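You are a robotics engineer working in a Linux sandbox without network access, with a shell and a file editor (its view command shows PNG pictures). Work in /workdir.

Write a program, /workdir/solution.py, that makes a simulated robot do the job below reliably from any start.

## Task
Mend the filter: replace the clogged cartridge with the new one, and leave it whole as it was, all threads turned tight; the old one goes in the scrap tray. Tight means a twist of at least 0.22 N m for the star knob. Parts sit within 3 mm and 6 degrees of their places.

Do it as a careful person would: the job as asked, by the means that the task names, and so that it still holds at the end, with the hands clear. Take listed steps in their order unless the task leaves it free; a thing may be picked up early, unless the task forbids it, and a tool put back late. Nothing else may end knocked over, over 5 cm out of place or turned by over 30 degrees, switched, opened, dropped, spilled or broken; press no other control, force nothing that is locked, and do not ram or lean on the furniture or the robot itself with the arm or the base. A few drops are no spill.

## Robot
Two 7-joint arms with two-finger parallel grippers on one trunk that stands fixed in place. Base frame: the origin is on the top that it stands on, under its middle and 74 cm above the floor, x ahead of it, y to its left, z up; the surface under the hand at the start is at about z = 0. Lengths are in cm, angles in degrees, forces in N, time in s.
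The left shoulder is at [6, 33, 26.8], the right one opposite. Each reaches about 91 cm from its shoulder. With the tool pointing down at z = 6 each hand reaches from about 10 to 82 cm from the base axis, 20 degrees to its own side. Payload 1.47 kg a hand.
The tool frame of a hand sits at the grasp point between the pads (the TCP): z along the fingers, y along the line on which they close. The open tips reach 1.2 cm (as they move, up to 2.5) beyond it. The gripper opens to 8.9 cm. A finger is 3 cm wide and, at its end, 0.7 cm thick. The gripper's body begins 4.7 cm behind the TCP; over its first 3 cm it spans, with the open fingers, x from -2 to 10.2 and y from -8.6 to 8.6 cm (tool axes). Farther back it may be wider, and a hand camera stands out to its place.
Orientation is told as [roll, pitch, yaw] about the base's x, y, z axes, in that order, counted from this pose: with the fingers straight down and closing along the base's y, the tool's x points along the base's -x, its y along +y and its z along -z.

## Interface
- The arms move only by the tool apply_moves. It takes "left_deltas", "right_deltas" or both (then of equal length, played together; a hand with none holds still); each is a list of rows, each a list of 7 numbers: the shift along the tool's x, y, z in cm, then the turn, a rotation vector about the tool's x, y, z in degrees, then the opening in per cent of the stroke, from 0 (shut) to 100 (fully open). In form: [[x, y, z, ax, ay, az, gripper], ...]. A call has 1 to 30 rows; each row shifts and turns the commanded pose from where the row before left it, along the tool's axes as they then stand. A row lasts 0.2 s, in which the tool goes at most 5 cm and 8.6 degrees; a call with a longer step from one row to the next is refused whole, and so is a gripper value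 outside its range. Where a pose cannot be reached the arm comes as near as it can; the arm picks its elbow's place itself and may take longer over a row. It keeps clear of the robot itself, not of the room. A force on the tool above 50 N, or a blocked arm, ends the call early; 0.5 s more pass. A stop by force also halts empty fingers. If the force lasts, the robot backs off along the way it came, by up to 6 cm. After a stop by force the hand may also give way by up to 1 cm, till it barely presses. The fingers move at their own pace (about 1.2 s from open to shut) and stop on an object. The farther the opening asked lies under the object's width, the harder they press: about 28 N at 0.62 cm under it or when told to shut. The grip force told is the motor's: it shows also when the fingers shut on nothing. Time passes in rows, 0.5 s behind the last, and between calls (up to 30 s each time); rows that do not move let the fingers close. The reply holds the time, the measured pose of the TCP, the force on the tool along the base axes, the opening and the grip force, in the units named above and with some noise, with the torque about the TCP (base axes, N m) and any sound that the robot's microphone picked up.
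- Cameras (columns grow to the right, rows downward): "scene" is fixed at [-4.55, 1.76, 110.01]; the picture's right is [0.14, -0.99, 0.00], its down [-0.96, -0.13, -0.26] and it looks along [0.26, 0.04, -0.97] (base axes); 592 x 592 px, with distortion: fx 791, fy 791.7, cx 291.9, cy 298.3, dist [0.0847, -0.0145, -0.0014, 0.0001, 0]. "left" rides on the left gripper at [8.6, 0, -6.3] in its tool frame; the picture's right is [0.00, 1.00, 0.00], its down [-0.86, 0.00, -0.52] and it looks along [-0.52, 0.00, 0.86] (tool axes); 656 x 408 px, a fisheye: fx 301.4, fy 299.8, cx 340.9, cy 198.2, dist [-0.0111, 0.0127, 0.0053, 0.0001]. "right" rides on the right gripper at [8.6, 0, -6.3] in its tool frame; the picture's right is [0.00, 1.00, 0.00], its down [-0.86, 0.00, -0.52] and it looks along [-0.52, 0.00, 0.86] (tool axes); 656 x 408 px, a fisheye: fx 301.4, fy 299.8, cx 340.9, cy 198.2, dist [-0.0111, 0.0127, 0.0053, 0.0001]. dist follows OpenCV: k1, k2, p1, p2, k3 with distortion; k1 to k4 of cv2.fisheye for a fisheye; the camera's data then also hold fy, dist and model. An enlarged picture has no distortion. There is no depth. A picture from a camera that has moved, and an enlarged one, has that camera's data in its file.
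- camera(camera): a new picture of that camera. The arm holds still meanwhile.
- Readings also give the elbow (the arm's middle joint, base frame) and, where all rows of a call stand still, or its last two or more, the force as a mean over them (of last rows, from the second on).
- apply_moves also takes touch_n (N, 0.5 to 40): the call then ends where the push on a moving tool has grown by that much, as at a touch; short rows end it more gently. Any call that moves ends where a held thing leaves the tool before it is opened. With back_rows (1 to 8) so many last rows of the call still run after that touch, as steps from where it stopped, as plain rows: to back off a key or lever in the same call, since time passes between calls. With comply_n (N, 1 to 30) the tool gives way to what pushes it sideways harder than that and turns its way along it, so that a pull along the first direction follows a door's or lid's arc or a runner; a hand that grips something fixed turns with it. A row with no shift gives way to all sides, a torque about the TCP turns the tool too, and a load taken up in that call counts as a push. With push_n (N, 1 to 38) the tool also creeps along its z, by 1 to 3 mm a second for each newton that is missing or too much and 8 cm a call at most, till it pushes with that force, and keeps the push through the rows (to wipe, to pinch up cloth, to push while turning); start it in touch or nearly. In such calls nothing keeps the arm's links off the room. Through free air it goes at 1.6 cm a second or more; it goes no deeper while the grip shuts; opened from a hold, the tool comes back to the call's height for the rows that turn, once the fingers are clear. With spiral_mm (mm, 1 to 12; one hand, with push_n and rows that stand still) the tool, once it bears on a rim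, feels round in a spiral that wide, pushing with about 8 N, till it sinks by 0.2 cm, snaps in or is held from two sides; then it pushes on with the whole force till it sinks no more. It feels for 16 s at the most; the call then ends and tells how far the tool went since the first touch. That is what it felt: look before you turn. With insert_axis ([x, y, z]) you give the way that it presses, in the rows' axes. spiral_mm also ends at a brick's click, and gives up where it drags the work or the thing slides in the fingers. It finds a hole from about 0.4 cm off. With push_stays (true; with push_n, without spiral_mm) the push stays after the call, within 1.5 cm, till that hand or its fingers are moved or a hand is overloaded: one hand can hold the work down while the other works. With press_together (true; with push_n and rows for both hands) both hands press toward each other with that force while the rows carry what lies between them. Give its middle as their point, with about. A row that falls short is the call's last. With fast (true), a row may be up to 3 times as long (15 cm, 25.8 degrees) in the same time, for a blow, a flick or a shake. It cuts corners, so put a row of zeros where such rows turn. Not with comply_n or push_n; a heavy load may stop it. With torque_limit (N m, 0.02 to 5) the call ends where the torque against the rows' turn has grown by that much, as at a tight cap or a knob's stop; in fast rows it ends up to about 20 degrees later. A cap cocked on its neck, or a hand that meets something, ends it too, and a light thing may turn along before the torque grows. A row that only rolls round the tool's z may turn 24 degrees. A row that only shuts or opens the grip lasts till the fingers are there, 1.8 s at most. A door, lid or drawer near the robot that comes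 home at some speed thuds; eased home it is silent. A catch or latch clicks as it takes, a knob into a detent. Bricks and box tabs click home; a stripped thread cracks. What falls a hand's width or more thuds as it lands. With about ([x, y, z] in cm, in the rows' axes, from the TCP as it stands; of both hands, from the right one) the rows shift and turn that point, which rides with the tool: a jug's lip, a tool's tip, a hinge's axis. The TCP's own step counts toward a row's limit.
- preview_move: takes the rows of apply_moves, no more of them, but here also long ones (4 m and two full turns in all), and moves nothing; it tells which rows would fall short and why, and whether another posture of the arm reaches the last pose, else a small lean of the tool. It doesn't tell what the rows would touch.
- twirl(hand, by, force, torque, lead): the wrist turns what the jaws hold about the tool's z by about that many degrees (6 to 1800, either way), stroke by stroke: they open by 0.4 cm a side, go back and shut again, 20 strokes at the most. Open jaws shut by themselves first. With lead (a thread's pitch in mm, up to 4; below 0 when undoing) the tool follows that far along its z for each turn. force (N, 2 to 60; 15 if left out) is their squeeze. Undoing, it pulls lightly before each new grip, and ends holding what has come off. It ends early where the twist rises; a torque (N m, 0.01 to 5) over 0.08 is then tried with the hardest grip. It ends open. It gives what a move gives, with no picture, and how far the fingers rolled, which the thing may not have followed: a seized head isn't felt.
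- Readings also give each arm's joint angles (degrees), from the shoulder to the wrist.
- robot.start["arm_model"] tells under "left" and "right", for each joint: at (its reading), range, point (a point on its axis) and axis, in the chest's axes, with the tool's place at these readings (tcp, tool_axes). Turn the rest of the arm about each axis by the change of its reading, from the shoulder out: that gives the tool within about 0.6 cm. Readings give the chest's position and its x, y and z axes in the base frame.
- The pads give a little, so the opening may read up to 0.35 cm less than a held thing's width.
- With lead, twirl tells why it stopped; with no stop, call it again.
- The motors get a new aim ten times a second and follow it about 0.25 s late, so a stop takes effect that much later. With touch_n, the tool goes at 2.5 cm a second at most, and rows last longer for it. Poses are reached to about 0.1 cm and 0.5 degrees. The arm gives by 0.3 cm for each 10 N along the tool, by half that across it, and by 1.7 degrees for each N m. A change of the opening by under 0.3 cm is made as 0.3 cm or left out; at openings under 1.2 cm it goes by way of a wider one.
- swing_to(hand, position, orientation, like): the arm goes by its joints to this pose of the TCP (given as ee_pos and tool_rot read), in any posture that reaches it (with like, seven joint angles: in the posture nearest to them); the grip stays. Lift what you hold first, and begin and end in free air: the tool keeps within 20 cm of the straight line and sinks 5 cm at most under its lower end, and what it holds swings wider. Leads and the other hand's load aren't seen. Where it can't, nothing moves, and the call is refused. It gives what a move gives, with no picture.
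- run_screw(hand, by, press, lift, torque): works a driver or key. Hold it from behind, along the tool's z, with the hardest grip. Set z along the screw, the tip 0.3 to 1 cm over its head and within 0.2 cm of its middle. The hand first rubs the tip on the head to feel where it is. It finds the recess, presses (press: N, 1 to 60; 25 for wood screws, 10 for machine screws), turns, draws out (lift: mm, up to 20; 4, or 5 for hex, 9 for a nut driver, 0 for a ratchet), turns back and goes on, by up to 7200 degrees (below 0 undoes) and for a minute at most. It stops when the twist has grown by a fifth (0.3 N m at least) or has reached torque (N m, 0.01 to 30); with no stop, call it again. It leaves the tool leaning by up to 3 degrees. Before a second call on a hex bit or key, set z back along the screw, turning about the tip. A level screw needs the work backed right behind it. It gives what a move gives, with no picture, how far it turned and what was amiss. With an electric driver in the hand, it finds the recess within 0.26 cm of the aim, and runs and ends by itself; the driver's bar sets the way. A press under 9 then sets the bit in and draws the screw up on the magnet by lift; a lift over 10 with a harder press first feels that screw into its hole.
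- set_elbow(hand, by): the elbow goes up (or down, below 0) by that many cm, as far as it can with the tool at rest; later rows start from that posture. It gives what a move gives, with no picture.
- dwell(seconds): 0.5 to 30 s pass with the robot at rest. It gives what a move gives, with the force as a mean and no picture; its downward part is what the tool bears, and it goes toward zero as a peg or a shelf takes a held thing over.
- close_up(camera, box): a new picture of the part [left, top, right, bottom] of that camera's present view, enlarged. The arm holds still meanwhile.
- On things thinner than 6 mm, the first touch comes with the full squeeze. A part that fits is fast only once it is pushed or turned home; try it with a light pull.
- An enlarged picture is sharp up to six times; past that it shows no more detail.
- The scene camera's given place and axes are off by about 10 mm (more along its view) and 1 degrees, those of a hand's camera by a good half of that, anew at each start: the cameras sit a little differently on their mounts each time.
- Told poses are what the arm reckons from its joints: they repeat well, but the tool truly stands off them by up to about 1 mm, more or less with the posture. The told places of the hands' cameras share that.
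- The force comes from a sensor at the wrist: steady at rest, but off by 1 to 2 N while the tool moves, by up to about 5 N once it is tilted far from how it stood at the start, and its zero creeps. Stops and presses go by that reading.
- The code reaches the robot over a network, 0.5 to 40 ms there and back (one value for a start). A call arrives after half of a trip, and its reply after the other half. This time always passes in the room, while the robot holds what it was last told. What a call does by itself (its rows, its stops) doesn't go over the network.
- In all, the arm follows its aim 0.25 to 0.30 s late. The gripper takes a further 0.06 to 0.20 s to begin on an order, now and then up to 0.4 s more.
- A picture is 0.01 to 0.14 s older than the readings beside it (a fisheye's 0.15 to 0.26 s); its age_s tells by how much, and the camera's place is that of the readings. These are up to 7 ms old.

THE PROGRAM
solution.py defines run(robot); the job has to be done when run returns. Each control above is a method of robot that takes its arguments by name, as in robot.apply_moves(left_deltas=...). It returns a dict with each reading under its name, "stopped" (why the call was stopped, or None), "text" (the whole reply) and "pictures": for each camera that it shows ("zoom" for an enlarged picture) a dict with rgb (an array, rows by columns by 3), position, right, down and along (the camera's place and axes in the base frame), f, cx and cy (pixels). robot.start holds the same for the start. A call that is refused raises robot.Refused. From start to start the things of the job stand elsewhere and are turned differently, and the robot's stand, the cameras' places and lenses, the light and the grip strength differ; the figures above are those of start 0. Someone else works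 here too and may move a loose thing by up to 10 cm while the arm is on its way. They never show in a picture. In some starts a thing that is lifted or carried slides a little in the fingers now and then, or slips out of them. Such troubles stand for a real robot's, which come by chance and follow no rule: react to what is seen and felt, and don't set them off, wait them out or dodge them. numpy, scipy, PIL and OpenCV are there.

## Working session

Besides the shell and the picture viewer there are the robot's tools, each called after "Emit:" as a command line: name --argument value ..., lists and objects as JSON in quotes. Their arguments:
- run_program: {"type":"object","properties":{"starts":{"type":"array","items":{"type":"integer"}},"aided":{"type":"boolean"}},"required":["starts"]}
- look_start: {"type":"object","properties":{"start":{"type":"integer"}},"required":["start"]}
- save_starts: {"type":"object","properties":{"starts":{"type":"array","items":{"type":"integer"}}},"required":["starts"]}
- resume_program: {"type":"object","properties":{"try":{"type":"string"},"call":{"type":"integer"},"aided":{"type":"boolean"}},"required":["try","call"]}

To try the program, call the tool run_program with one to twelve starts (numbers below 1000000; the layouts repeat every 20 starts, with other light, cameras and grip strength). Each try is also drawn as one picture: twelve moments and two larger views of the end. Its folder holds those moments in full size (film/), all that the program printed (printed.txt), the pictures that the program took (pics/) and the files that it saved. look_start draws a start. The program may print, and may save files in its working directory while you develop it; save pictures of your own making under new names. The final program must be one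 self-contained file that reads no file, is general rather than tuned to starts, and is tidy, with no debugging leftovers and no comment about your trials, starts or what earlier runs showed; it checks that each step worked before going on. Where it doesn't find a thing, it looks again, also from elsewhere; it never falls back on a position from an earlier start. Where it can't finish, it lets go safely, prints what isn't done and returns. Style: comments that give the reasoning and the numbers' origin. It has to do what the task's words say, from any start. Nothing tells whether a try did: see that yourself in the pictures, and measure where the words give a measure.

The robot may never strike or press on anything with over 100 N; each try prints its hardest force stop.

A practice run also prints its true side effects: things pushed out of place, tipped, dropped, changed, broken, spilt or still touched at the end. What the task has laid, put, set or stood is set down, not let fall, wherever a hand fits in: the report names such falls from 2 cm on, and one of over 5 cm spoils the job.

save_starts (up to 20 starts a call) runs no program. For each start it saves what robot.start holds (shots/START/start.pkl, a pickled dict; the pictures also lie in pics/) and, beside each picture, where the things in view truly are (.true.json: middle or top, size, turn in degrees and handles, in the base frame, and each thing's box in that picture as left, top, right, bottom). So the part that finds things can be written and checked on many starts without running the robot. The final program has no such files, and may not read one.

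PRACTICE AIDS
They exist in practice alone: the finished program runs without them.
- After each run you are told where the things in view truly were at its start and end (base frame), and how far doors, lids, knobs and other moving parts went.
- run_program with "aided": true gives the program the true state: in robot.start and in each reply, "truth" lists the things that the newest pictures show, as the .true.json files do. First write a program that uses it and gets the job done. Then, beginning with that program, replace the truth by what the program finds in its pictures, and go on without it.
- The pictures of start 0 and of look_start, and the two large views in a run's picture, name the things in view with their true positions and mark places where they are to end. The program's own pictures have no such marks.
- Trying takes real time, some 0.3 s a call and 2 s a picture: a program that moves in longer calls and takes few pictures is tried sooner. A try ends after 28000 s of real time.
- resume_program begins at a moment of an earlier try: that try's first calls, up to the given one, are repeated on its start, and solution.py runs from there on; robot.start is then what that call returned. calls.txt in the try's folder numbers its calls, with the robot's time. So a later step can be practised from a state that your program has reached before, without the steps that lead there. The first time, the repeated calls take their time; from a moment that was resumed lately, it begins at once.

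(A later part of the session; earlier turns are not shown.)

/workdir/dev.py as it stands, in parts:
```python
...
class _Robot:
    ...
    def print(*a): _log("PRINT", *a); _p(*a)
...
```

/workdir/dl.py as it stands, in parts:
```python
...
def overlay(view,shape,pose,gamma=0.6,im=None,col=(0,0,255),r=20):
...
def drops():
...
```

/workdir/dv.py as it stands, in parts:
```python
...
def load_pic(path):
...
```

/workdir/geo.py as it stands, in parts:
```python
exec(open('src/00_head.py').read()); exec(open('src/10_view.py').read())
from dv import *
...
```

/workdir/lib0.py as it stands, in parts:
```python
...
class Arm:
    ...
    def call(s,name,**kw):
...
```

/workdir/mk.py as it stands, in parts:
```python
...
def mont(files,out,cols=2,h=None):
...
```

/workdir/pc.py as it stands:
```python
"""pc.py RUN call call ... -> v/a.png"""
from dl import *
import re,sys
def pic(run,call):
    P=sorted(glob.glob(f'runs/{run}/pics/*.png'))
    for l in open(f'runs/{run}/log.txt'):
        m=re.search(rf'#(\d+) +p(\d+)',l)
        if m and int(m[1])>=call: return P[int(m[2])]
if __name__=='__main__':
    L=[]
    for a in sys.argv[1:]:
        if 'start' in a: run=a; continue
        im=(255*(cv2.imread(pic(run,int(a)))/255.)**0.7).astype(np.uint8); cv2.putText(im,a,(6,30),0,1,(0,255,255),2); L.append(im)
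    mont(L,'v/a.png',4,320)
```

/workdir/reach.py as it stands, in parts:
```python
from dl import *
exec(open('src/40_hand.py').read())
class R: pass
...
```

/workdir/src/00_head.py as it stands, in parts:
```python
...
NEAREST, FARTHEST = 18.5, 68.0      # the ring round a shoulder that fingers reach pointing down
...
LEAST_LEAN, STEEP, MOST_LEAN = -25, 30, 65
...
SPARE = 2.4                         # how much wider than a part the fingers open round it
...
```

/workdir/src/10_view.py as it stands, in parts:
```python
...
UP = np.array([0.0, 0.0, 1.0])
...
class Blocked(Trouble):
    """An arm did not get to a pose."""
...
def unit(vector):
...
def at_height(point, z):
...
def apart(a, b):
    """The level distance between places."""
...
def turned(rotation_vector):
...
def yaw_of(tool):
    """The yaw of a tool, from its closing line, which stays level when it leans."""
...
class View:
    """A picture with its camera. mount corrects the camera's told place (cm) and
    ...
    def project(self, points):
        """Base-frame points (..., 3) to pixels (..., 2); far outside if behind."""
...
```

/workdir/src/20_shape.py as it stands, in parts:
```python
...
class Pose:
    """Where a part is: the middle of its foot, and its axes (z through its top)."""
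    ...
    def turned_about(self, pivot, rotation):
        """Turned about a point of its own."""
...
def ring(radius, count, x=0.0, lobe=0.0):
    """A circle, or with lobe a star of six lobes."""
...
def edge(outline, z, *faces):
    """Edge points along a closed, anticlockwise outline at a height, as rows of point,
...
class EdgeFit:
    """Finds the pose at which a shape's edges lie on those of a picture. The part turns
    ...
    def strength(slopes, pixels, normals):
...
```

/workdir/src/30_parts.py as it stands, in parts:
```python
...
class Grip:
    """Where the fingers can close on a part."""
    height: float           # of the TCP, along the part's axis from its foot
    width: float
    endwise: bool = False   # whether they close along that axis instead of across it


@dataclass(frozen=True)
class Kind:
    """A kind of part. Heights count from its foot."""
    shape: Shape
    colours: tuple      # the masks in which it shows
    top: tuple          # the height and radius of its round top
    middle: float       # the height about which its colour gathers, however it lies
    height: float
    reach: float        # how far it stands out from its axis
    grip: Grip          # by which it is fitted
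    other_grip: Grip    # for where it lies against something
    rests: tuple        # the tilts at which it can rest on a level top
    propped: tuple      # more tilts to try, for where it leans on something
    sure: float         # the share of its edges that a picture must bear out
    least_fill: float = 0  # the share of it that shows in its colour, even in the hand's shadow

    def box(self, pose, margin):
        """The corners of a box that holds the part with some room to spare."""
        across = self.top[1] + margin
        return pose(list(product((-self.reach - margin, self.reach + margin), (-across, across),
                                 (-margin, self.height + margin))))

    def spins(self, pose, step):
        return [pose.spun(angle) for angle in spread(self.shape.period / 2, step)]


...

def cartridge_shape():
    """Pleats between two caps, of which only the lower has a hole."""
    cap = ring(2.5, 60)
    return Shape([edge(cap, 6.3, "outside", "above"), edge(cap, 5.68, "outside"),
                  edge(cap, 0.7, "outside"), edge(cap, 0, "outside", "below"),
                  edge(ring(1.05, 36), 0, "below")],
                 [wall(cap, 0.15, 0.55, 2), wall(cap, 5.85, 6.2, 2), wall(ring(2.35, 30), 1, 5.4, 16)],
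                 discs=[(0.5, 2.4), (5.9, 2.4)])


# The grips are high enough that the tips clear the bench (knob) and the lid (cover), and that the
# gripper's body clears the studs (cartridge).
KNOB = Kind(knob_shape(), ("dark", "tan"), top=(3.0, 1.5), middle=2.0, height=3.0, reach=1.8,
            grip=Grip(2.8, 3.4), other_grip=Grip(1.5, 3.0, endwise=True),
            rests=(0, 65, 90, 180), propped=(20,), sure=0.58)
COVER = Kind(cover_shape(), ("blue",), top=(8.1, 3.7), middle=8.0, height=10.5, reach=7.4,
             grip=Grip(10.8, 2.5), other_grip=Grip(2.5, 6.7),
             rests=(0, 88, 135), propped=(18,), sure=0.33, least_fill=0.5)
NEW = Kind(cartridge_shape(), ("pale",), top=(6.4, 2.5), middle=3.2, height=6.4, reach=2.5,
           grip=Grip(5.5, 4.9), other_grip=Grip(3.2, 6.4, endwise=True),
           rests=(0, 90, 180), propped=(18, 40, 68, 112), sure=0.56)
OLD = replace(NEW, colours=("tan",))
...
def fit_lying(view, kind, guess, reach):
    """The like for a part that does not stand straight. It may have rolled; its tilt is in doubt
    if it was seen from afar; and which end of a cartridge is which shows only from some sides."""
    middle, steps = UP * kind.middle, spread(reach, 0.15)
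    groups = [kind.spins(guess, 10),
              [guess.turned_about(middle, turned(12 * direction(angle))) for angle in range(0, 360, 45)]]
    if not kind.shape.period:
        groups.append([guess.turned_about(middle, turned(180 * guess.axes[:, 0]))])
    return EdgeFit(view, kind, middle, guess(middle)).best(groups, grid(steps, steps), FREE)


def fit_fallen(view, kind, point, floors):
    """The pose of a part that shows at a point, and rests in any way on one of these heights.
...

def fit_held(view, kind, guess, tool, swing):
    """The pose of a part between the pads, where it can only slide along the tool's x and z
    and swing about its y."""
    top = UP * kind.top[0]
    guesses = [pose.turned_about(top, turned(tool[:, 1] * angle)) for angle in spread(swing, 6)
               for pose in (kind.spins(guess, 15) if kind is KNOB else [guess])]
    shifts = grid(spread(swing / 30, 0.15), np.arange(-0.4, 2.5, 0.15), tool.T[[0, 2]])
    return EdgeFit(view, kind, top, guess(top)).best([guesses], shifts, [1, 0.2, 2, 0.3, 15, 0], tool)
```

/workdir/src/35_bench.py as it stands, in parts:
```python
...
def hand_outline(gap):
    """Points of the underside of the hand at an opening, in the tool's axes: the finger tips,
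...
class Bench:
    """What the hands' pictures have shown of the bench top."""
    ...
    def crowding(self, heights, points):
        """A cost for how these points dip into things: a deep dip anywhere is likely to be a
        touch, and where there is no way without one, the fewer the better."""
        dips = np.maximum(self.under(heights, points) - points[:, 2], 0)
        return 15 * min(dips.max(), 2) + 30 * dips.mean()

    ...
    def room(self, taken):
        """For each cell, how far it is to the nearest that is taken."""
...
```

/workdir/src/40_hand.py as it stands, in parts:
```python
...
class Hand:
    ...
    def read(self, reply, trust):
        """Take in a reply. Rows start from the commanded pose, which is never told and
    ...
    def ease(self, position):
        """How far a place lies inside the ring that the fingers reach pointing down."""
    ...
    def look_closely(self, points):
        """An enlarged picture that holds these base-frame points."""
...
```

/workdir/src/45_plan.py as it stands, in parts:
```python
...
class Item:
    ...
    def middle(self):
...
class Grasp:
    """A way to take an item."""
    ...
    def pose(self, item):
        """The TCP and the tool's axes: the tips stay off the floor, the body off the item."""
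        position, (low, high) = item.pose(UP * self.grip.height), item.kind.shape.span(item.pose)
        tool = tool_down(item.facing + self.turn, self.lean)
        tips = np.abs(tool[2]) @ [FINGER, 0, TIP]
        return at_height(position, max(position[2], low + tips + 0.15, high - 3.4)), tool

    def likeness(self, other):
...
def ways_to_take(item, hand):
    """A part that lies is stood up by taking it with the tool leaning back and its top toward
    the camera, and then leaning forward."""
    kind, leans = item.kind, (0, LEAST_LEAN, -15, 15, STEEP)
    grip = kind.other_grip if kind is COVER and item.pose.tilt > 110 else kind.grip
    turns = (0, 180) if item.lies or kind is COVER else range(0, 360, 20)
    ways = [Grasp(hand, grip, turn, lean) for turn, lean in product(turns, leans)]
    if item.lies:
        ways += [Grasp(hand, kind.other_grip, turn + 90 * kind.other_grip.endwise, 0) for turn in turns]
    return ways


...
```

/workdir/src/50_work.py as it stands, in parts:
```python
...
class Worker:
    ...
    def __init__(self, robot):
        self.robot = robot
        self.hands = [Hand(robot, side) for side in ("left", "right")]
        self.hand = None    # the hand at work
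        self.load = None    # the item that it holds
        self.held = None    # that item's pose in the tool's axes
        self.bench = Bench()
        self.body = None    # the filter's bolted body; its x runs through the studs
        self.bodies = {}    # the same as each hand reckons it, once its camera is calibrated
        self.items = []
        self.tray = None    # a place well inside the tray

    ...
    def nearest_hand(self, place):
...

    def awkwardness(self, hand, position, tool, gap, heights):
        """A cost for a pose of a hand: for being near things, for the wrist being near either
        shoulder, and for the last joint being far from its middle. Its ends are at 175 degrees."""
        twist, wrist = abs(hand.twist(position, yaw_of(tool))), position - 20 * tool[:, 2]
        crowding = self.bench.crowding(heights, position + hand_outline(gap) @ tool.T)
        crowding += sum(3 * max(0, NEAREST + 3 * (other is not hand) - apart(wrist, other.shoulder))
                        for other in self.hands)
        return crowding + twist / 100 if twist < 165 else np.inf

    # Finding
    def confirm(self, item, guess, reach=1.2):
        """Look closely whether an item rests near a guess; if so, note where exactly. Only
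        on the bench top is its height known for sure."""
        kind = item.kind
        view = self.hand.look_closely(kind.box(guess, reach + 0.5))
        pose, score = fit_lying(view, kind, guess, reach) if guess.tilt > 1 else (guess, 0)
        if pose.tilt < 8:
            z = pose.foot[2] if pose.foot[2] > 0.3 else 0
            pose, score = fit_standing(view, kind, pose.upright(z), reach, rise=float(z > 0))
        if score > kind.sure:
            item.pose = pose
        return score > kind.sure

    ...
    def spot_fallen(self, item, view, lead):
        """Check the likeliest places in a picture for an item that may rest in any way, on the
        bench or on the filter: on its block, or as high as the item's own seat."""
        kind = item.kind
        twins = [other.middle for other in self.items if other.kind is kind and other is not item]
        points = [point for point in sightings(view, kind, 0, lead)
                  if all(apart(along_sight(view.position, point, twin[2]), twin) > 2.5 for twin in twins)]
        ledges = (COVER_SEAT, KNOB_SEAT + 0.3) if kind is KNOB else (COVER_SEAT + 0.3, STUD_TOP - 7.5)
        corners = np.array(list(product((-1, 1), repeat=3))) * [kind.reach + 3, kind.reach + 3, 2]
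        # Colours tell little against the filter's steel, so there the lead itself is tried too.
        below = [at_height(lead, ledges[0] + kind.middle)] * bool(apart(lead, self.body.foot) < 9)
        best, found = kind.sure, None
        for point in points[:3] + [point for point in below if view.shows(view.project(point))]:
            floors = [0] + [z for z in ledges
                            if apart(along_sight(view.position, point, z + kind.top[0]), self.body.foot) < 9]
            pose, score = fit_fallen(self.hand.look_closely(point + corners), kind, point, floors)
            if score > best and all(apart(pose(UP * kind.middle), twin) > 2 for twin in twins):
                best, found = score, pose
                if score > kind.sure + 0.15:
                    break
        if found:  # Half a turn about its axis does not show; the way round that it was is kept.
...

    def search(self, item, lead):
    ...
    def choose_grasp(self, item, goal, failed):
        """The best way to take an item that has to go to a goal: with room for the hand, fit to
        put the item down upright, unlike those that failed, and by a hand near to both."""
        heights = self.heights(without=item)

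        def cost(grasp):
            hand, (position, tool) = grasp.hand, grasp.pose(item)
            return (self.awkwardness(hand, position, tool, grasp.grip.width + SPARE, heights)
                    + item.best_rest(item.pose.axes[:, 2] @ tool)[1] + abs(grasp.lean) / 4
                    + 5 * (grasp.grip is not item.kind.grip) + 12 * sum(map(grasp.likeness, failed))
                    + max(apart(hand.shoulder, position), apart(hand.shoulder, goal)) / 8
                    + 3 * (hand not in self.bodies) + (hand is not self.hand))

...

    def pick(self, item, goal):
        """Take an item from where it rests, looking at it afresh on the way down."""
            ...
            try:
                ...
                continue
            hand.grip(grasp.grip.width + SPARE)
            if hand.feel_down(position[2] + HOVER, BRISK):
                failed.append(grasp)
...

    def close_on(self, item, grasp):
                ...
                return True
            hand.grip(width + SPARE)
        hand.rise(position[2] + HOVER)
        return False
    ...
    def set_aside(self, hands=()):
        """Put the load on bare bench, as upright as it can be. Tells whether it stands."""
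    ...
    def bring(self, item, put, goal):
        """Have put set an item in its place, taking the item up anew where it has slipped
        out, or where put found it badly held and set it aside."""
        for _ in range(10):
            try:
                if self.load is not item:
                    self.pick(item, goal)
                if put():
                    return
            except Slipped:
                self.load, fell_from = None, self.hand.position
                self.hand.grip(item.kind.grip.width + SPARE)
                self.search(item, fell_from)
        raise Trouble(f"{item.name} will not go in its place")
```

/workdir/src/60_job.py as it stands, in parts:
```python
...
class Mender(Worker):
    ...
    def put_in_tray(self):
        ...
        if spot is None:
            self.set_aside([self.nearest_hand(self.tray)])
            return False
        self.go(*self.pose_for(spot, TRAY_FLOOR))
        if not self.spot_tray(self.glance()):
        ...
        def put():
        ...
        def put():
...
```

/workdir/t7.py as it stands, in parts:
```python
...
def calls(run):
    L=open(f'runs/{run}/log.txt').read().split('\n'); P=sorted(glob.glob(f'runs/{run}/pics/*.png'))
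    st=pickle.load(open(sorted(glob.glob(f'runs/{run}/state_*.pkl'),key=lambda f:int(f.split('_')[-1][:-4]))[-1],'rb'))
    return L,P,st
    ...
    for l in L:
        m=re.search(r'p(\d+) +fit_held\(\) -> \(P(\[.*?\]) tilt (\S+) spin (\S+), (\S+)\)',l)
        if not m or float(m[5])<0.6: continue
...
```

View /workdir/v/a.png

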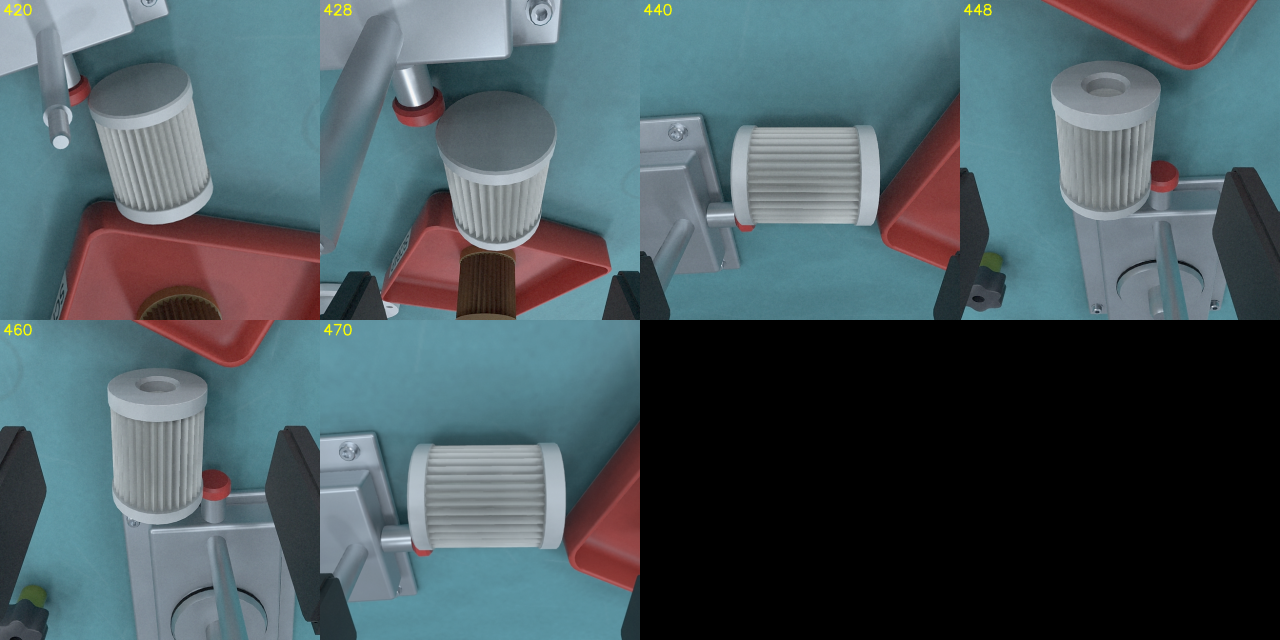

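```bash
cd /workdir && cat > t10.py <<'E'
from pc import *
def hole(v,kind,pose):
    f=EdgeFit(v,kind,UP*3.2,pose(UP*3.2))
    other = pose.turned_about(UP * kind.middle, turned(180 * pose.axes[:, 0]))
    for e in (pose,other):
        c=unit(v.position-e.foot)@e.axes[:,2]
        if c<0:
            px=v.project(e(np.stack([ring(r,36) for r in np.linspace(0.8,1.3,11)])))
            t=np.roll(px,-1,1)-np.roll(px,1,1); n=unit(t[...,::-1]*[1,-1])
            s=f.strength(f.fine,px,n).max(0)
            return f"cos {-c:.2f} med {np.median(s):.2f} q75 {np.quantile(s,.75):.2f}"
    return 'side'
run='030_start8'; st=pickle.load(open(f'runs/{run}/state_399.pkl','rb')); L=[]
for c in (420,428,440,448,460,470,478):
    v=View(load_pic(pic(run,c)),st['mount']['left' if c<465 else 'right'])
    p,s=fit_fallen(v,NEW,np.array([27,-6.3,2.5]),[0]); print(c,round(s,2),hole(v,NEW,p))
for d,v,k in drops():
    if 'cartridge' in d['item'] and d['kind']=='zoom':
        p,s=fit_fallen(v,k,np.array(d['true']['centre']),[0]); print(d['tag'],d['item'][4:7],d['true']['tilt'],round(s,2),hole(v,k,p))
        im=cv2.resize((255*(v.rgb[...,::-1]/255)**.6).astype(np.uint8),(200,200),interpolation=cv2.INTER_AREA); cv2.putText(im,d['tag'],(4,16),0,0.6,(0,255,255),1); L.append(im)
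mont(L,'v/a.png',7,180)
E
python t10.py | paste - - | column -t -s$'\t'
```

```text
bash: column: command not found
```

View /workdir/v/a.png

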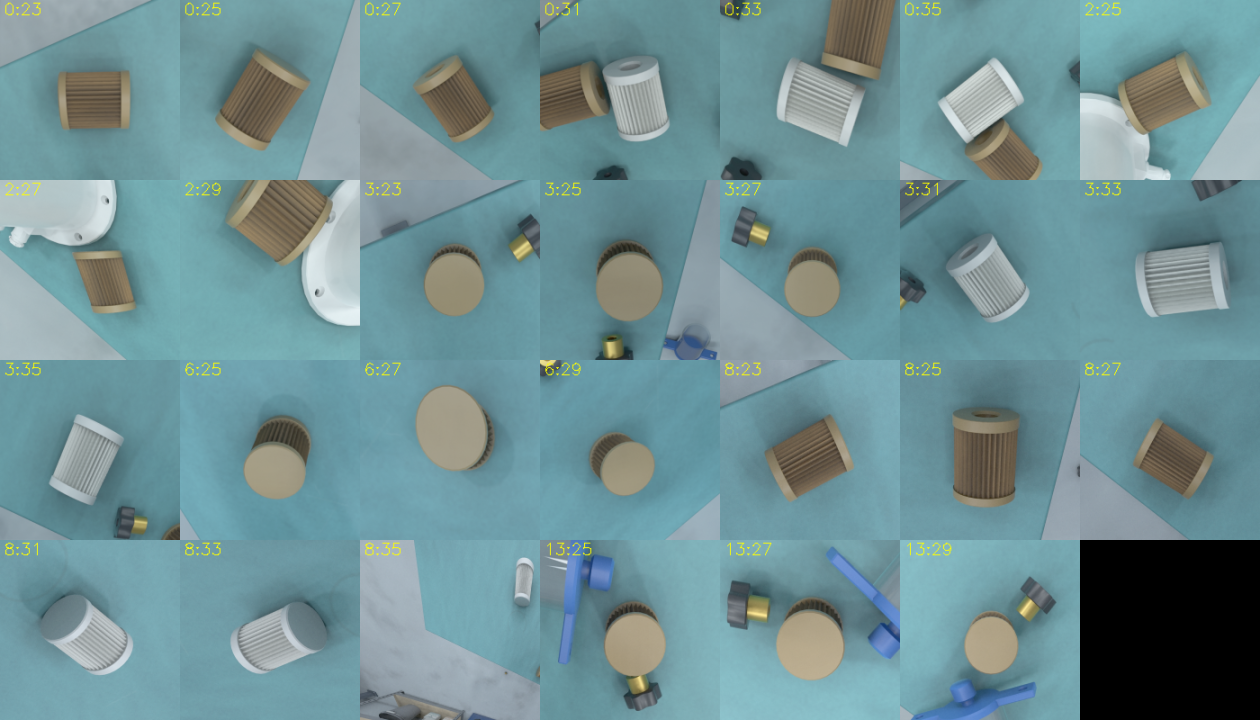

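```bash
cd /workdir && python t10.py | grep -v side | paste - - 
```

```text
420 0.75 cos 0.49 med 1.03 q75 1.22	428 0.79 cos 0.67 med 0.99 q75 1.23
448 0.73 cos 0.51 med 5.44 q75 8.26	460 0.71 cos 0.38 med 6.23 q75 9.38
478 0.69 cos 0.36 med 6.05 q75 8.87	0:25 clo 90 0.73 cos 0.12 med 0.46 q75 0.65
0:27 clo 90 0.75 cos 0.16 med 3.11 q75 5.79	0:31 new 90 0.73 cos 0.33 med 4.53 q75 7.60
0:33 new 90 0.7 cos 0.00 med 0.53 q75 0.58	2:25 clo 90 0.76 cos 0.16 med 4.05 q75 6.18
2:27 clo 90 0.77 cos 0.00 med 9.47 q75 10.18	2:29 clo 90 0.77 cos 0.19 med 2.38 q75 6.99
3:23 clo 0 0.85 cos 0.98 med 0.25 q75 0.30	3:25 clo 0 0.84 cos 0.97 med 0.29 q75 0.31
3:27 clo 0 0.91 cos 1.00 med 0.22 q75 0.24	3:31 new 90 0.72 cos 0.29 med 4.89 q75 7.13
3:33 new 90 0.71 cos 0.12 med 1.89 q75 2.70	6:25 clo 0 0.93 cos 0.87 med 0.22 q75 0.25
6:27 clo 0 0.87 cos 0.98 med 0.21 q75 0.24	6:29 clo 0 0.89 cos 0.92 med 0.20 q75 0.24
8:25 clo 90 0.74 cos 0.22 med 4.43 q75 12.85	8:31 new 90 0.75 cos 0.60 med 0.72 q75 0.86
8:33 new 90 0.74 cos 0.58 med 0.76 q75 0.90	8:35 new 90 0.7 cos 0.38 med 0.24 q75 0.26
13:25 clo 0 0.94 cos 1.00 med 0.43 q75 0.56	13:27 clo 0 0.95 cos 1.00 med 0.36 q75 0.44
13:29 clo 0 0.85 cos 0.99 med 0.40 q75 0.43	
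```

```bash
cd /workdir && cat > ed.py <<'E'
def sub(p,a,b):
    s=open(p).read(); assert s.count(a)==1,(p,a,s.count(a)); open(p,'w').write(s.replace(a,b))
HD='src/00_head.py'; V='src/10_view.py'; S='src/20_shape.py'; P='src/30_parts.py'; B='src/35_bench.py'; H='src/40_hand.py'; G='src/45_plan.py'; W='src/50_work.py'; J='src/60_job.py'
E
python - <<'E'
from ed import *
sub(P,'''    width: float
    endwise: bool = False   # whether they close along that axis instead of across it
''','''    width: float
    tilts: tuple            # the least and the greatest tilt of the part at which it serves
    endwise: bool = False   # whether they close along that axis instead of across it
    clear: float = 0.1      # how far the tips stay above the part's lowest point
''')
sub(P,'''    grip: Grip          # by which it is fitted
    other_grip: Grip    # for where it lies against something
''','''    grip: Grip          # by which it is fitted
    other_grips: tuple  # for where it has fallen over
''')
sub(P,'''    """Pleats between two caps, of which only the lower has a hole."""''','''    """Pleats between two caps."""''')
sub(P,'''edge(cap, 0, "outside", "below"),
                  edge(ring(1.05, 36), 0, "below")],''','''edge(cap, 0, "outside", "below")],''')
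sub(P,'''# gripper's body clears the studs (cartridge).
''','''# gripper's body clears the studs (cartridge). A knob on its head is taken by its hub.
''')
sub(P,'''grip=Grip(2.8, 3.4), other_grip=Grip(1.5, 3.0, endwise=True),
''','''grip=Grip(2.8, 3.4, (0, 130)),
            other_grips=(Grip(0.6, 1.85, (130, 180), clear=1.2), Grip(1.5, 3.0, (45, 130), endwise=True)),
''')
sub(P,"grip=Grip(10.8, 2.5), other_grip=Grip(2.5, 6.7),","grip=Grip(10.8, 2.5, (0, 110)), other_grips=(Grip(2.5, 6.7, (45, 180)),),")
sub(P,'''grip=Grip(5.5, 4.9), other_grip=Grip(3.2, 6.4, endwise=True),
           rests=(0, 90, 180), propped=(18, 40, 68, 112)''','''grip=Grip(5.5, 4.9, (0, 135)),
           other_grips=(Grip(3.2, 4.75, (45, 135)), Grip(0.9, 4.9, (45, 180)),
                        Grip(3.2, 6.4, (45, 135), endwise=True)),
           rests=(0, 90, 180), propped=(18, 40, 68)''')
sub(P,'''    """The like for a part that does not stand straight. It may have rolled; its tilt is in doubt
    if it was seen from afar; and which end of a cartridge is which shows only from some sides."""
''','''    """The like for a part that does not stand straight. It may have rolled, and its tilt is
    in doubt if it was seen from afar."""
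''')
sub(P,'''    if not kind.shape.period:
        groups.append([guess.turned_about(middle, turned(180 * guess.axes[:, 0]))])
''','')
sub(P,'''def fit_held(''','''def right_way_round(view, kind, pose):
    """A cartridge's ends differ only by the hole in its foot, 2.1 cm wide, whose rim makes an
    edge of 4 or more where the plain top has 1 at most. Where no end shows, the pose stays."""
    other = pose.turned_about(UP * kind.middle, turned(180 * pose.axes[:, 0]))
    for foot_first, top_first in ((pose, other), (other, pose)):
        if not kind.shape.period and unit(foot_first.foot - view.position) @ foot_first.axes[:, 2] > 0.25:
            fit = EdgeFit(view, kind, UP * kind.middle, foot_first.foot)
            rims = view.project(foot_first([ring(radius, 36) for radius in np.linspace(0.8, 1.3, 11)]))
            normals = unit((np.roll(rims, -1, 1) - np.roll(rims, 1, 1))[..., ::-1] * [1, -1] + 1e-9)
            return foot_first if np.median(fit.strength(fit.fine, rims, normals).max(0)) > 2.2 else top_first
    return pose


def fit_held(''')
sub(W,'''            item.pose = pose
        return score''','''            item.pose = right_way_round(view, kind, pose)
        return score''')
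sub(W,'''        twins = [other.middle for other in self.items if other.kind is kind and other is not item]
''','''        others = [other for other in self.items if other.pose and other is not item]
        twins = [other.middle for other in others if other.kind is kind]
''')
sub(W,'''            pose, score = fit_fallen(self.hand.look_closely(point + corners), kind, point, floors)
            if score > best and all(apart(pose(UP * kind.middle), twin) > 2 for twin in twins):
                best, found = score, pose
''','''            close = self.hand.look_closely(point + corners)
            pose, score = fit_fallen(close, kind, point, floors)
            if score > best and all(np.linalg.norm(pose(UP * kind.middle) - other.middle) > 2.6 for other in others):
                best, found = score, right_way_round(close, kind, pose)
''')
sub(G,'''        return at_height(position, max(position[2], low + tips + 0.15, high - 3.4)), tool
''','''        return at_height(position, max(position[2], low + tips + self.grip.clear, high - 3.4)), tool

    def opening(self, item):
        """A part that has fallen over may lie against things, and leaves the fingers less room."""
        return self.grip.width + (SPARE if item.pose.tilt < 1 else SPARE - 1)
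''')
sub(G,'''    kind, leans = item.kind, (0, LEAST_LEAN, -15, 15, STEEP)
    grip = kind.other_grip if kind is COVER and item.pose.tilt > 110 else kind.grip
    turns = (0, 180) if item.lies or kind is COVER else range(0, 360, 20)
    ways = [Grasp(hand, grip, turn, lean) for turn, lean in product(turns, leans)]
    if item.lies:
        ways += [Grasp(hand, kind.other_grip, turn + 90 * kind.other_grip.endwise, 0) for turn in turns]
    return ways
''','''    kind, leans = item.kind, (0, LEAST_LEAN, -15, 15, STEEP)
    grips = [grip for grip in (kind.grip, *kind.other_grips) if grip.tilts[0] <= item.pose.tilt <= grip.tilts[1]]
    turns = (0, 180) if item.lies or kind is COVER else range(0, 360, 20)
    return [Grasp(hand, grip, turn + 90 * grip.endwise, lean) for grip, turn, lean in product(grips, turns, leans)]
''')
sub(W,'''    def awkwardness(self, hand, position, tool, gap, heights):
        """A cost for a pose of a hand: for being near things, for the wrist being near either
        shoulder, and for the last joint being far from its middle. Its ends are at 175 degrees."""
        twist, wrist = abs(hand.twist(position, yaw_of(tool))), position - 20 * tool[:, 2]
        crowding = self.bench.crowding(heights, position + hand_outline(gap) @ tool.T)
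        crowding += sum(3 * max(0, NEAREST + 3 * (other is not hand) - apart(wrist, other.shoulder))
                        for other in self.hands)
        return crowding + twist / 100 if twist < 165 else np.inf
''','''    def strain(self, hand, wrist):
        """A cost for a wrist being out of its ring, or where the other arm is in its way."""
        other, = set(self.hands) - {hand}
        return 3 * (max(0, -hand.ease(wrist)) + max(0, NEAREST + 4 - apart(wrist, other.shoulder)))

    def awkwardness(self, hand, position, tool, gap, heights):
        """A cost for a pose of a hand: for being near things, for strain, and for the last joint
        being far from its middle. Its ends are at 175 degrees."""
        twist = abs(hand.twist(position, yaw_of(tool)))
        crowding = self.bench.crowding(heights, position + hand_outline(gap) @ tool.T)
        return crowding + self.strain(hand, position - 20 * tool[:, 2]) + twist / 100 if twist < 165 else np.inf
''')
sub(B,"return 15 * min(dips.max(), 2) + 30 * dips.mean()","return 25 * min(dips.max(), 2) + 50 * dips.mean()")
sub(W,'''        """The best way to take an item that has to go to a goal: with room for the hand, fit to
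        put the item down upright, unlike those that failed, and by a hand near to both."""''',
'''        """The best way to take an item that has to go to a goal: with room for the hand, fit to
        put the item down upright, unlike those that failed, and by a hand that suits both."""''')
sub(W,"tool, grasp.grip.width + SPARE, heights)\n","tool, grasp.opening(item), heights)\n")
sub(W,'''                    + 3 * (hand not in self.bodies) + (hand is not self.hand))''',
'''                    + min(self.strain(hand, goal), 10) + 15 * (hand is self.blocked)
                    + 3 * (hand not in self.bodies) + (hand is not self.hand))''')
sub(W,"            hand.grip(grasp.grip.width + SPARE)\n","            hand.grip(grasp.opening(item))\n")
sub(W,"            hand.grip(width + SPARE)\n","            hand.grip(grasp.opening(item))\n")
sub(W,'''        self.bench = Bench()
''','''        self.blocked = None  # a hand that could not get the item in question to its place
        self.bench = Bench()
''')
sub(W,'''        """Have put set an item in its place, taking the item up anew where it has slipped
        out, or where put found it badly held and set it aside."""
        for _ in range(10):
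            try:
                if self.load is not item:
                    self.pick(item, goal)
                if put():
                    return
            except Slipped:
''','''        """Have put set an item in its place, taking the item up anew where it has slipped
        out, where put found it badly held, or where the other hand has to take over."""
        self.blocked = None
        for _ in range(10):
            try:
                if self.load is not item:
                    self.pick(item, goal)
                try:
                    if put():
                        return
                except Blocked:
                    self.blocked = self.hand
                    if self.load:
                        self.set_aside(set(self.hands) - {self.hand})
            except Slipped:
''')
sub(J,'''            self.set_aside([self.nearest_hand(self.tray)])
            return False
''','''            raise Blocked("the tray is out of this arm's reach")
''')
E
./build.sh 2
```

```text
1748 solution.py
```

Emit:
run_program --starts '[6,7,8,10]' --aided true

```text
start 6: the program ran to its end; ended at 2062 s after 821 calls; force stops 0; side effects: none; picture: runs/031_start6/film.png
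truly, at the start (base frame, cm): cartridge middle [23.3, 28.2, 3.2], turned -108.0 degrees; filter cover middle [29.0, 12.0, 7.7], turned -90.0 degrees; star knob middle [29.0, 18.2, 12.0], turned -90.0 degrees; star knob middle [29.0, 5.8, 12.0], turned -90.0 degrees; clogged cartridge middle [29.0, 12.0, 6.2], turned -90.0 degrees; scrap tray top [17.4, -15.0, 0.4], turned -74.0 degrees; leaflet middle [56.2, 1.3, 13.3], turned -98.0 degrees
truly, at the end (base frame, cm): cartridge middle [29.0, 12.0, 6.2], turned 152.0 degrees; filter cover middle [29.0, 12.0, 7.7], turned -90.0 degrees; star knob middle [29.0, 18.2, 12.0], turned -40.0 degrees; star knob middle [29.0, 5.8, 12.0], turned 0.0 degrees; clogged cartridge middle [17.1, -14.8, 2.9], turned -169.0 degrees; scrap tray top [17.4, -15.0, 0.4], turned -74.0 degrees; white strainer block middle [25.5, -80.5, 0.7], turned -90.0 degrees

start 7: the program ran to its end; ended at 1858 s after 905 calls; force stops 2, the hardest at 50 N; side effects: rinse clogged was dropped, not set down; picture: runs/031_start7/film.png
truly, at the start (base frame, cm): cartridge middle [24.0, 44.7, 3.2], turned -17.0 degrees; filter cover middle [29.0, 12.0, 7.7], turned -90.0 degrees; star knob middle [29.0, 18.2, 12.0], turned -90.0 degrees; star knob middle [29.0, 5.8, 12.0], turned -90.0 degrees; clogged cartridge middle [29.0, 12.0, 6.2], turned -90.0 degrees; scrap tray top [30.3, -7.6, 0.4], turned -87.0 degrees; scrap tray middle [30.3, -7.6, 1.5], turned -87.0 degrees; leaflet middle [61.5, 21.0, 13.3], turned -85.0 degrees
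truly, at the end (base frame, cm): cartridge middle [22.2, 10.6, 3.6], turned -66.0 degrees; filter cover middle [38.2, 29.9, 5.3], turned -6.0 degrees; star knob middle [57.8, 55.8, 1.5], turned 9.0 degrees; star knob middle [47.1, 72.0, 1.5], turned 119.0 degrees; clogged cartridge middle [30.1, -7.8, 3.6], turned -123.0 degrees; scrap tray top [30.3, -7.6, 0.4], turned -87.0 degrees; white strainer block middle [25.5, -80.5, 0.7], turned -90.0 degrees
Stopped: the new cartridge cannot be gripped. Not done: seat the new cartridge; put the cover on; screw the second knob on; screw the first knob on; turn both knobs tight.

start 8: the program ran to its end; ended at 1446 s after 656 calls; force stops 0; side effects: none; picture: runs/031_start8/film.png
truly, at the start (base frame, cm): cartridge middle [29.8, 33.4, 3.2], turned -90.0 degrees; filter cover middle [24.0, 7.0, 7.7], turned -90.0 degrees; star knob middle [24.0, 13.2, 12.0], turned -90.0 degrees; star knob middle [24.0, 0.8, 12.0], turned -90.0 degrees; clogged cartridge middle [24.0, 7.0, 6.2], turned -90.0 degrees; scrap tray top [24.7, -20.9, 0.4], turned -121.0 degrees; leaflet middle [59.4, -3.3, 13.3], turned -91.0 degrees; scrap tray middle [24.7, -20.9, 1.5], turned -121.0 degrees
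truly, at the end (base frame, cm): cartridge middle [44.5, 9.9, 3.2], turned 57.0 degrees; filter cover middle [38.0, 21.0, 5.3], turned -20.0 degrees; star knob middle [36.9, 7.1, 1.5], turned -22.0 degrees; star knob middle [52.6, 56.8, 1.5], turned -18.0 degrees; clogged cartridge middle [25.1, -20.1, 3.6], turned -113.0 degrees; scrap tray top [24.7, -20.9, 0.4], turned -121.0 degrees; white strainer block middle [20.5, -85.5, 0.7], turned -90.0 degrees
Stopped: the new cartridge cannot be gripped. Not done: seat the new cartridge; put the cover on; screw the second knob on; screw the first knob on; turn both knobs tight.

start 10: the program ran to its end; ended at 1778 s after 696 calls; force stops 0; side effects: none; picture: runs/031_start10/film.png
truly, at the start (base frame, cm): cartridge middle [35.8, 15.0, 3.2], turned 106.0 degrees; filter cover middle [29.0, 2.0, 7.7], turned -90.0 degrees; star knob middle [29.0, 8.2, 12.0], turned -90.0 degrees; star knob middle [29.0, -4.2, 12.0], turned -90.0 degrees; clogged cartridge middle [29.0, 2.0, 6.2], turned -90.0 degrees; scrap tray top [31.7, -26.2, 0.4], turned -110.0 degrees; scrap tray middle [31.7, -26.2, 1.5], turned -110.0 degrees; leaflet middle [59.1, -1.4, 13.3], turned -97.0 degrees
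truly, at the end (base frame, cm): cartridge middle [29.0, 2.0, 6.2], turned 30.0 degrees; filter cover middle [29.0, 1.9, 7.7], turned -90.0 degrees; star knob middle [29.0, 8.2, 12.0], turned -7.0 degrees; star knob middle [29.0, -4.2, 12.0], turned -116.0 degrees; clogged cartridge middle [31.9, -25.1, 3.6], turned -136.0 degrees; scrap tray top [31.7, -26.2, 0.4], turned -110.0 degrees
```

```bash
cd /workdir && for s in 7 8; do echo "== $s"; ./rc 031_start$s 1,300 140 | awk '/INJECT the new/{f=1} f' | head -40; done
```

```text
== 7
#705 INJECT the new cartridge
#707 search(new, [29.05, 12.03, 12.88])
#714 ff[0, 2.70, 5.00] -> (P[34.73, 16.68, 2.78] tilt 89.9 spin 180, 0.42) TRUE cartri off [8.63, 5.98, -1.01] tilt 125
#716 ff[0, 2.70, 5.00] -> (P[20.38, 10.39, 2.38] tilt 59.5 spin 10, 0.56) TRUE cartri off [0.2, 0.16, 0.2] tilt 125
#718 ff[0] -> (P[12.01, 30.58, 4.45] tilt 44.3 spin -57, 0.24) TRUE cartri off [-9.67, 18.01, 2.94] tilt 125
#720 ff[0, 2.70, 5.00] -> (P[29.32, 11.87, 0.85] tilt 4.4 spin -6, 0.76) TRUE cartri off [6.6, 1.0, 0.24] tilt 125
#720 cg G(left h0.9 turn 300 lean 15) 
#728 fl (P[28.55, 12.93, 7.61] tilt 171.9 spin -12, 0.38) TRUE cartri off [5.9, 1.86, 0.64] tilt 125
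#728 search(new, [29.5, 11.7, 4.04])
#735 ff[0, 2.70, 5.00] -> (P[32.46, 12.4, 3.19] tilt 70.9 spin 90, 0.43) TRUE cartri off [9.54, 4.72, 0.43] tilt 125
#737 ff[0, 2.70, 5.00] -> (P[21.49, 10.69, 2.68] tilt 41.1 spin 2, 0.53) TRUE cartri off [0.69, 0.05, 1.29] tilt 125
#739 ff[0] -> (P[9.14, 28.02, 3.87] tilt 39.4 spin -44, 0.21) TRUE cartri off [-12.29, 15.92, 2.54] tilt 125
#741 ff[0, 2.70, 5.00] -> (P[28.71, 12.92, 1.55] tilt 16.9 spin 36, 0.81) TRUE cartri off [6.37, 1.47, 0.81] tilt 125
#741 cg G(left h0.9 turn 300 lean 0) 
#749 fl (P[28.89, 10.52, 7.79] tilt 157.6 spin 89, 0.39) TRUE cartri off [6.01, 1.04, 1.03] tilt 125
#749 search(new, [29.27, 12.17, 4.61])
#756 ff[0, 2.70, 5.00] -> (P[33.21, 15.51, 6.23] tilt 88.1 spin 179, 0.42) TRUE cartri off [7.11, 4.86, 2.53] tilt 125
#758 ff[0, 2.70, 5.00] -> (P[21.61, 10.72, 2.68] tilt 42.2 spin 3, 0.51) TRUE cartri off [0.85, 0.14, 1.25] tilt 125
#760 ff[0] -> (P[11.37, 30.43, 3.75] tilt 42.8 spin -56, 0.22) TRUE cartri off [-10.31, 17.93, 2.3] tilt 125
#762 ff[0, 2.70, 5.00] -> (P[29.47, 11.94, 1.38] tilt 4.7 spin 2, 0.74) TRUE cartri off [6.74, 1.04, 0.77] tilt 125
#762 cg G(right h0.9 turn 260 lean 15) 
#773 fl (P[29.33, 13.15, 6.79] tilt 167.5 spin 1, 0.57) TRUE cartri off [6.15, 1.81, -0.14] tilt 125
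#773 cg G(right h5.5 turn 80 lean 15) 
#781 fl (P[29.05, 11.57, 0.66] tilt 3.5 spin 5, 0.39) TRUE cartri off [6.27, 0.72, 0.06] tilt 125
#781 search(new, [29.05, 12.51, 3.66])
#789 ff[0, 2.70, 5.00] -> (P[32.44, 12.46, 3.21] tilt 72.1 spin 91, 0.41) TRUE cartri off [9.49, 4.8, 0.39] tilt 125
#791 ff[0, 2.70, 5.00] -> (P[21.64, 10.77, 2.25] tilt 41.6 spin 3, 0.46) TRUE cartri off [0.86, 0.2, 0.85] tilt 125
#793 ff[0] -> (P[10.2, 29.56, 2.99] tilt 39.8 spin -37, 0.20) TRUE cartri off [-11.07, 17.62, 1.64] tilt 125
#795 ff[0, 2.70, 5.00] -> (P[29.38, 11.91, 0.9] tilt 4.1 spin 4, 0.74) TRUE cartri off [6.65, 1.05, 0.29] tilt 125
#795 cg G(left h0.9 turn 80 lean 15) 
#801 fl (P[28.9, 10.78, 6.72] tilt 167.8 spin 11, 0.39) TRUE cartri off [6.29, 0.7, -0.21] tilt 125
#801 search(new, [29.55, 11.75, 4.09])
#807 ff[0, 2.70, 5.00] -> (P[34.81, 16.63, 2.87] tilt 89.0 spin 180, 0.43) TRUE cartri off [8.71, 5.93, -0.87] tilt 125
#809 ff[0, 2.70, 5.00] -> (P[21.53, 10.69, 2.57] tilt 40.4 spin 2, 0.52) TRUE cartri off [0.7, 0.05, 1.2] tilt 125
#811 ff[0] -> (P[12.03, 29.69, 4.68] tilt 43.5 spin -55, 0.24) TRUE cartri off [-9.62, 17.18, 3.2] tilt 125
#813 ff[0, 2.70, 5.00] -> (P[29.13, 12.11, 1.31] tilt 8.6 spin -6, 0.80) TRUE cartri off [6.58, 1.08, 0.67] tilt 125
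#813 cg G(left h0.9 turn 260 lean 30) 
#820 fl (P[29.26, 12.79, 6.47] tilt 177.8 spin -1, 0.84) TRUE cartri off [6.31, 1.97, -0.53] tilt 125
#820 cg G(left h5.5 turn 260 lean 30) 
#828 fl (P[29.11, 12.38, -0.23] tilt 5.6 spin 4, 0.76) TRUE cartri off [6.24, 1.99, -0.84] tilt 125
== 8
#467 INJECT the new cartridge
#467 SOUND heard: thud
#469 search(new, [24.12, 6.93, 23.05])
#475 ff[0, 2.70, 5.00] -> (P[21.92, 10.45, 5.47] tilt 25.2 spin -55, 0.39) TRUE star k off [-14.19, 2.24, 6.87] tilt 0
#477 ff[0, 2.70, 5.00] -> (P[28.03, 9.61, 7.23] tilt 89.4 spin 178, 0.38) TRUE star k off [-12.07, 2.61, 5.77] tilt 0
#479 ff[0, 2.70, 5.00] -> (P[22.6, 5.43, 2.18] tilt 89.6 spin -90, 0.52) TRUE star k off [-14.3, -4.87, 0.71] tilt 0
#481 ff[0, 2.70, 5.00] -> (P[24.32, 7.76, 1.33] tilt 15.1 spin 5, 0.79) TRUE star k off [-12.46, -0.17, 2.92] tilt 0
#481 cg G(left h0.9 turn 280 lean 15) 
#489 fl (P[23.96, 7.63, 9.06] tilt 178.6 spin 14, 0.34) TRUE star k off [-13.02, 0.51, 4.36] tilt 0
#489 search(new, [24.44, 6.93, 4.42])
#496 ff[0, 2.70, 5.00] -> (P[21.95, 9.23, 4.91] tilt 16.8 spin 52, 0.34) TRUE star k off [-14.11, 1.75, 6.47] tilt 0
#498 ff[0, 2.70, 5.00] -> (P[27.23, 7.3, 2.62] tilt 69.3 spin 90, 0.45) TRUE star k off [-9.65, 3.19, 2.25] tilt 0
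#500 ff[0, 2.70, 5.00] -> (P[21.31, 5.42, 2.1] tilt 89.2 spin -90, 0.49) TRUE star k off [-15.62, -4.88, 0.65] tilt 0
#502 ff[0, 2.70, 5.00] -> (P[23.33, 7.73, 1.08] tilt 18.7 spin 46, 0.82) TRUE star k off [-12.93, -0.16, 2.61] tilt 0
#502 cg G(left h0.9 turn 100 lean 15) 
#509 fl (P[24.39, 5.31, 6.29] tilt 152.1 spin 115, 0.49) TRUE star k off [-13.14, -0.43, 1.96] tilt 0
#509 search(new, [23.97, 6.94, 4.11])
#515 ff[0, 2.70, 5.00] -> (P[21.77, 9.55, 7.81] tilt 91.1 spin -0, 0.41) TRUE star k off [-11.93, 2.45, 6.25] tilt 0
#517 ff[0, 2.70, 5.00] -> (P[24.8, 9.19, 4.48] tilt 35.1 spin -89, 0.42) TRUE star k off [-12.07, 0.25, 5.6] tilt 0
#519 ff[0, 2.70, 5.00] -> (P[27.89, 2.14, 7.11] tilt 87.8 spin 180, 0.50) TRUE star k off [-12.21, -4.96, 5.73] tilt 0
#521 ff[0, 2.70, 5.00] -> (P[24.51, 6.22, 7.1] tilt 175.4 spin 8, 0.79) TRUE star k off [-12.54, -0.67, 2.41] tilt 0
#521 cg G(right h0.9 turn 240 lean 15) 
#531 fl (P[24.66, 7.95, 5.85] tilt 170.3 spin 3, 0.81) TRUE star k off [-12.62, 0.47, 1.2] tilt 0
#531 cg G(right h5.5 turn 260 lean 30) 
#538 fl (P[23.64, 7.42, -0.2] tilt 8.0 spin 21, 0.81) TRUE star k off [-12.94, 0.63, 1.47] tilt 0
#544 close False 
#544 cg G(right h5.5 turn 120 lean 15) 
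#553 fl (P[24.46, 6.34, -0.28] tilt 1.7 spin 18, 0.68) TRUE star k off [-12.37, -0.82, 1.42] tilt 0
#553 search(new, [23.96, 7.73, 2.97])
#562 ff[0, 2.70, 5.00] -> (P[22.35, 12.08, 1.15] tilt 19.4 spin -2, 0.35) TRUE star k off [-14.56, 3.92, 2.67] tilt 0
#564 ff[0, 2.70, 5.00] -> (P[27.21, 7.18, 3.12] tilt 70.4 spin 90, 0.45) TRUE star k off [-9.69, 3.1, 2.69] tilt 0
#566 ff[0, 2.70, 5.00] -> (P[23.39, 6.18, 5.63] tilt 89.3 spin -90, 0.48) TRUE star k off [-13.51, -4.12, 4.17] tilt 0
#568 ff[0, 2.70, 5.00] -> (P[24.51, 6.3, 7.16] tilt 175.9 spin -4, 0.85) TRUE star k off [-12.53, -0.62, 2.47] tilt 0
#568 cg G(right h0.9 turn 240 lean 15) 
#578 fl (P[24.68, 7.94, 7.19] tilt 167.5 spin -4, 0.38) TRUE star k off [-12.8, 0.46, 2.57] tilt 0
#578 search(new, [24.37, 6.48, 3.97])
#587 ff[0, 2.70, 5.00] -> (P[28.07, 8.09, 7.29] tilt 88.8 spin 178, 0.39) TRUE star k off [-12.03, 1.09, 5.85] tilt 0
#589 ff[0, 2.70, 5.00] -> (P[25.68, 10.12, 0.35] tilt 0.4 spin -7, 0.34) TRUE star k off [-11.21, 3.0, 2.05] tilt 0
#591 ff[0, 2.70, 5.00] -> (P[22.55, 5.4, 2.54] tilt 89.5 spin -90, 0.51) TRUE star k off [-14.36, -4.9, 1.06] tilt 0
#593 ff[0, 2.70, 5.00] -> (P[23.14, 8.32, 1.82] tilt 26.0 spin -57, 0.69) TRUE star k off [-12.98, 0.05, 3.2] tilt 0
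```

```bash
cd /workdir && cat > ov.py <<'E'
"""ov.py RUN KIND call... : overlay the logged fit on the logged picture"""
from pc import *
run,kind=sys.argv[1],eval(sys.argv[2]); L=[]
st=pickle.load(open(sorted(glob.glob(f'runs/{run}/state_*.pkl'),key=os.path.getsize)[-1],'rb'))
log=open(f'runs/{run}/log.txt').read().split('\n')
P=sorted(glob.glob(f'runs/{run}/pics/*.png'))
for c in map(int,sys.argv[3:]):
    f=pic(run,c); pc_=load_pic(f)
    l=[l for l in log if re.search(rf'#{c} .*fit_(fallen|lying|standing|held)',l)]
    side=[re.search(r'_(left|right)\.png',p)[1] for p in P[:P.index(f)+1] if re.search(r'_(left|right)\.png',p)][-1]
    v=View(pc_,st['mount'][side]); im=(255*(v.rgb/255.)**.7).astype(np.uint8)[...,::-1].copy()
    m=l and re.search(r'\(P(\[.*?\]) tilt (\S+) spin (\S+),',l[-1])
    if m:
        t,s=float(m[2]),float(m[3])
        p=Pose(eval(m[1]),turned(UP*s)@turned([0,t,0]) if 20<t<160 else turned(UP*s)@turned([180*(t>90),0,0]))
        im=overlay(v,kind.shape,p,r=30)
    cv2.putText(im,str(c),(6,30),0,1,(0,255,255),2); L.append(im)
mont(L,'v/a.png',4,320)
E
sed -i '1a import os' ov.py; python ov.py 031_start7 NEW 716 737 720 728
```

```text
(no output)
```

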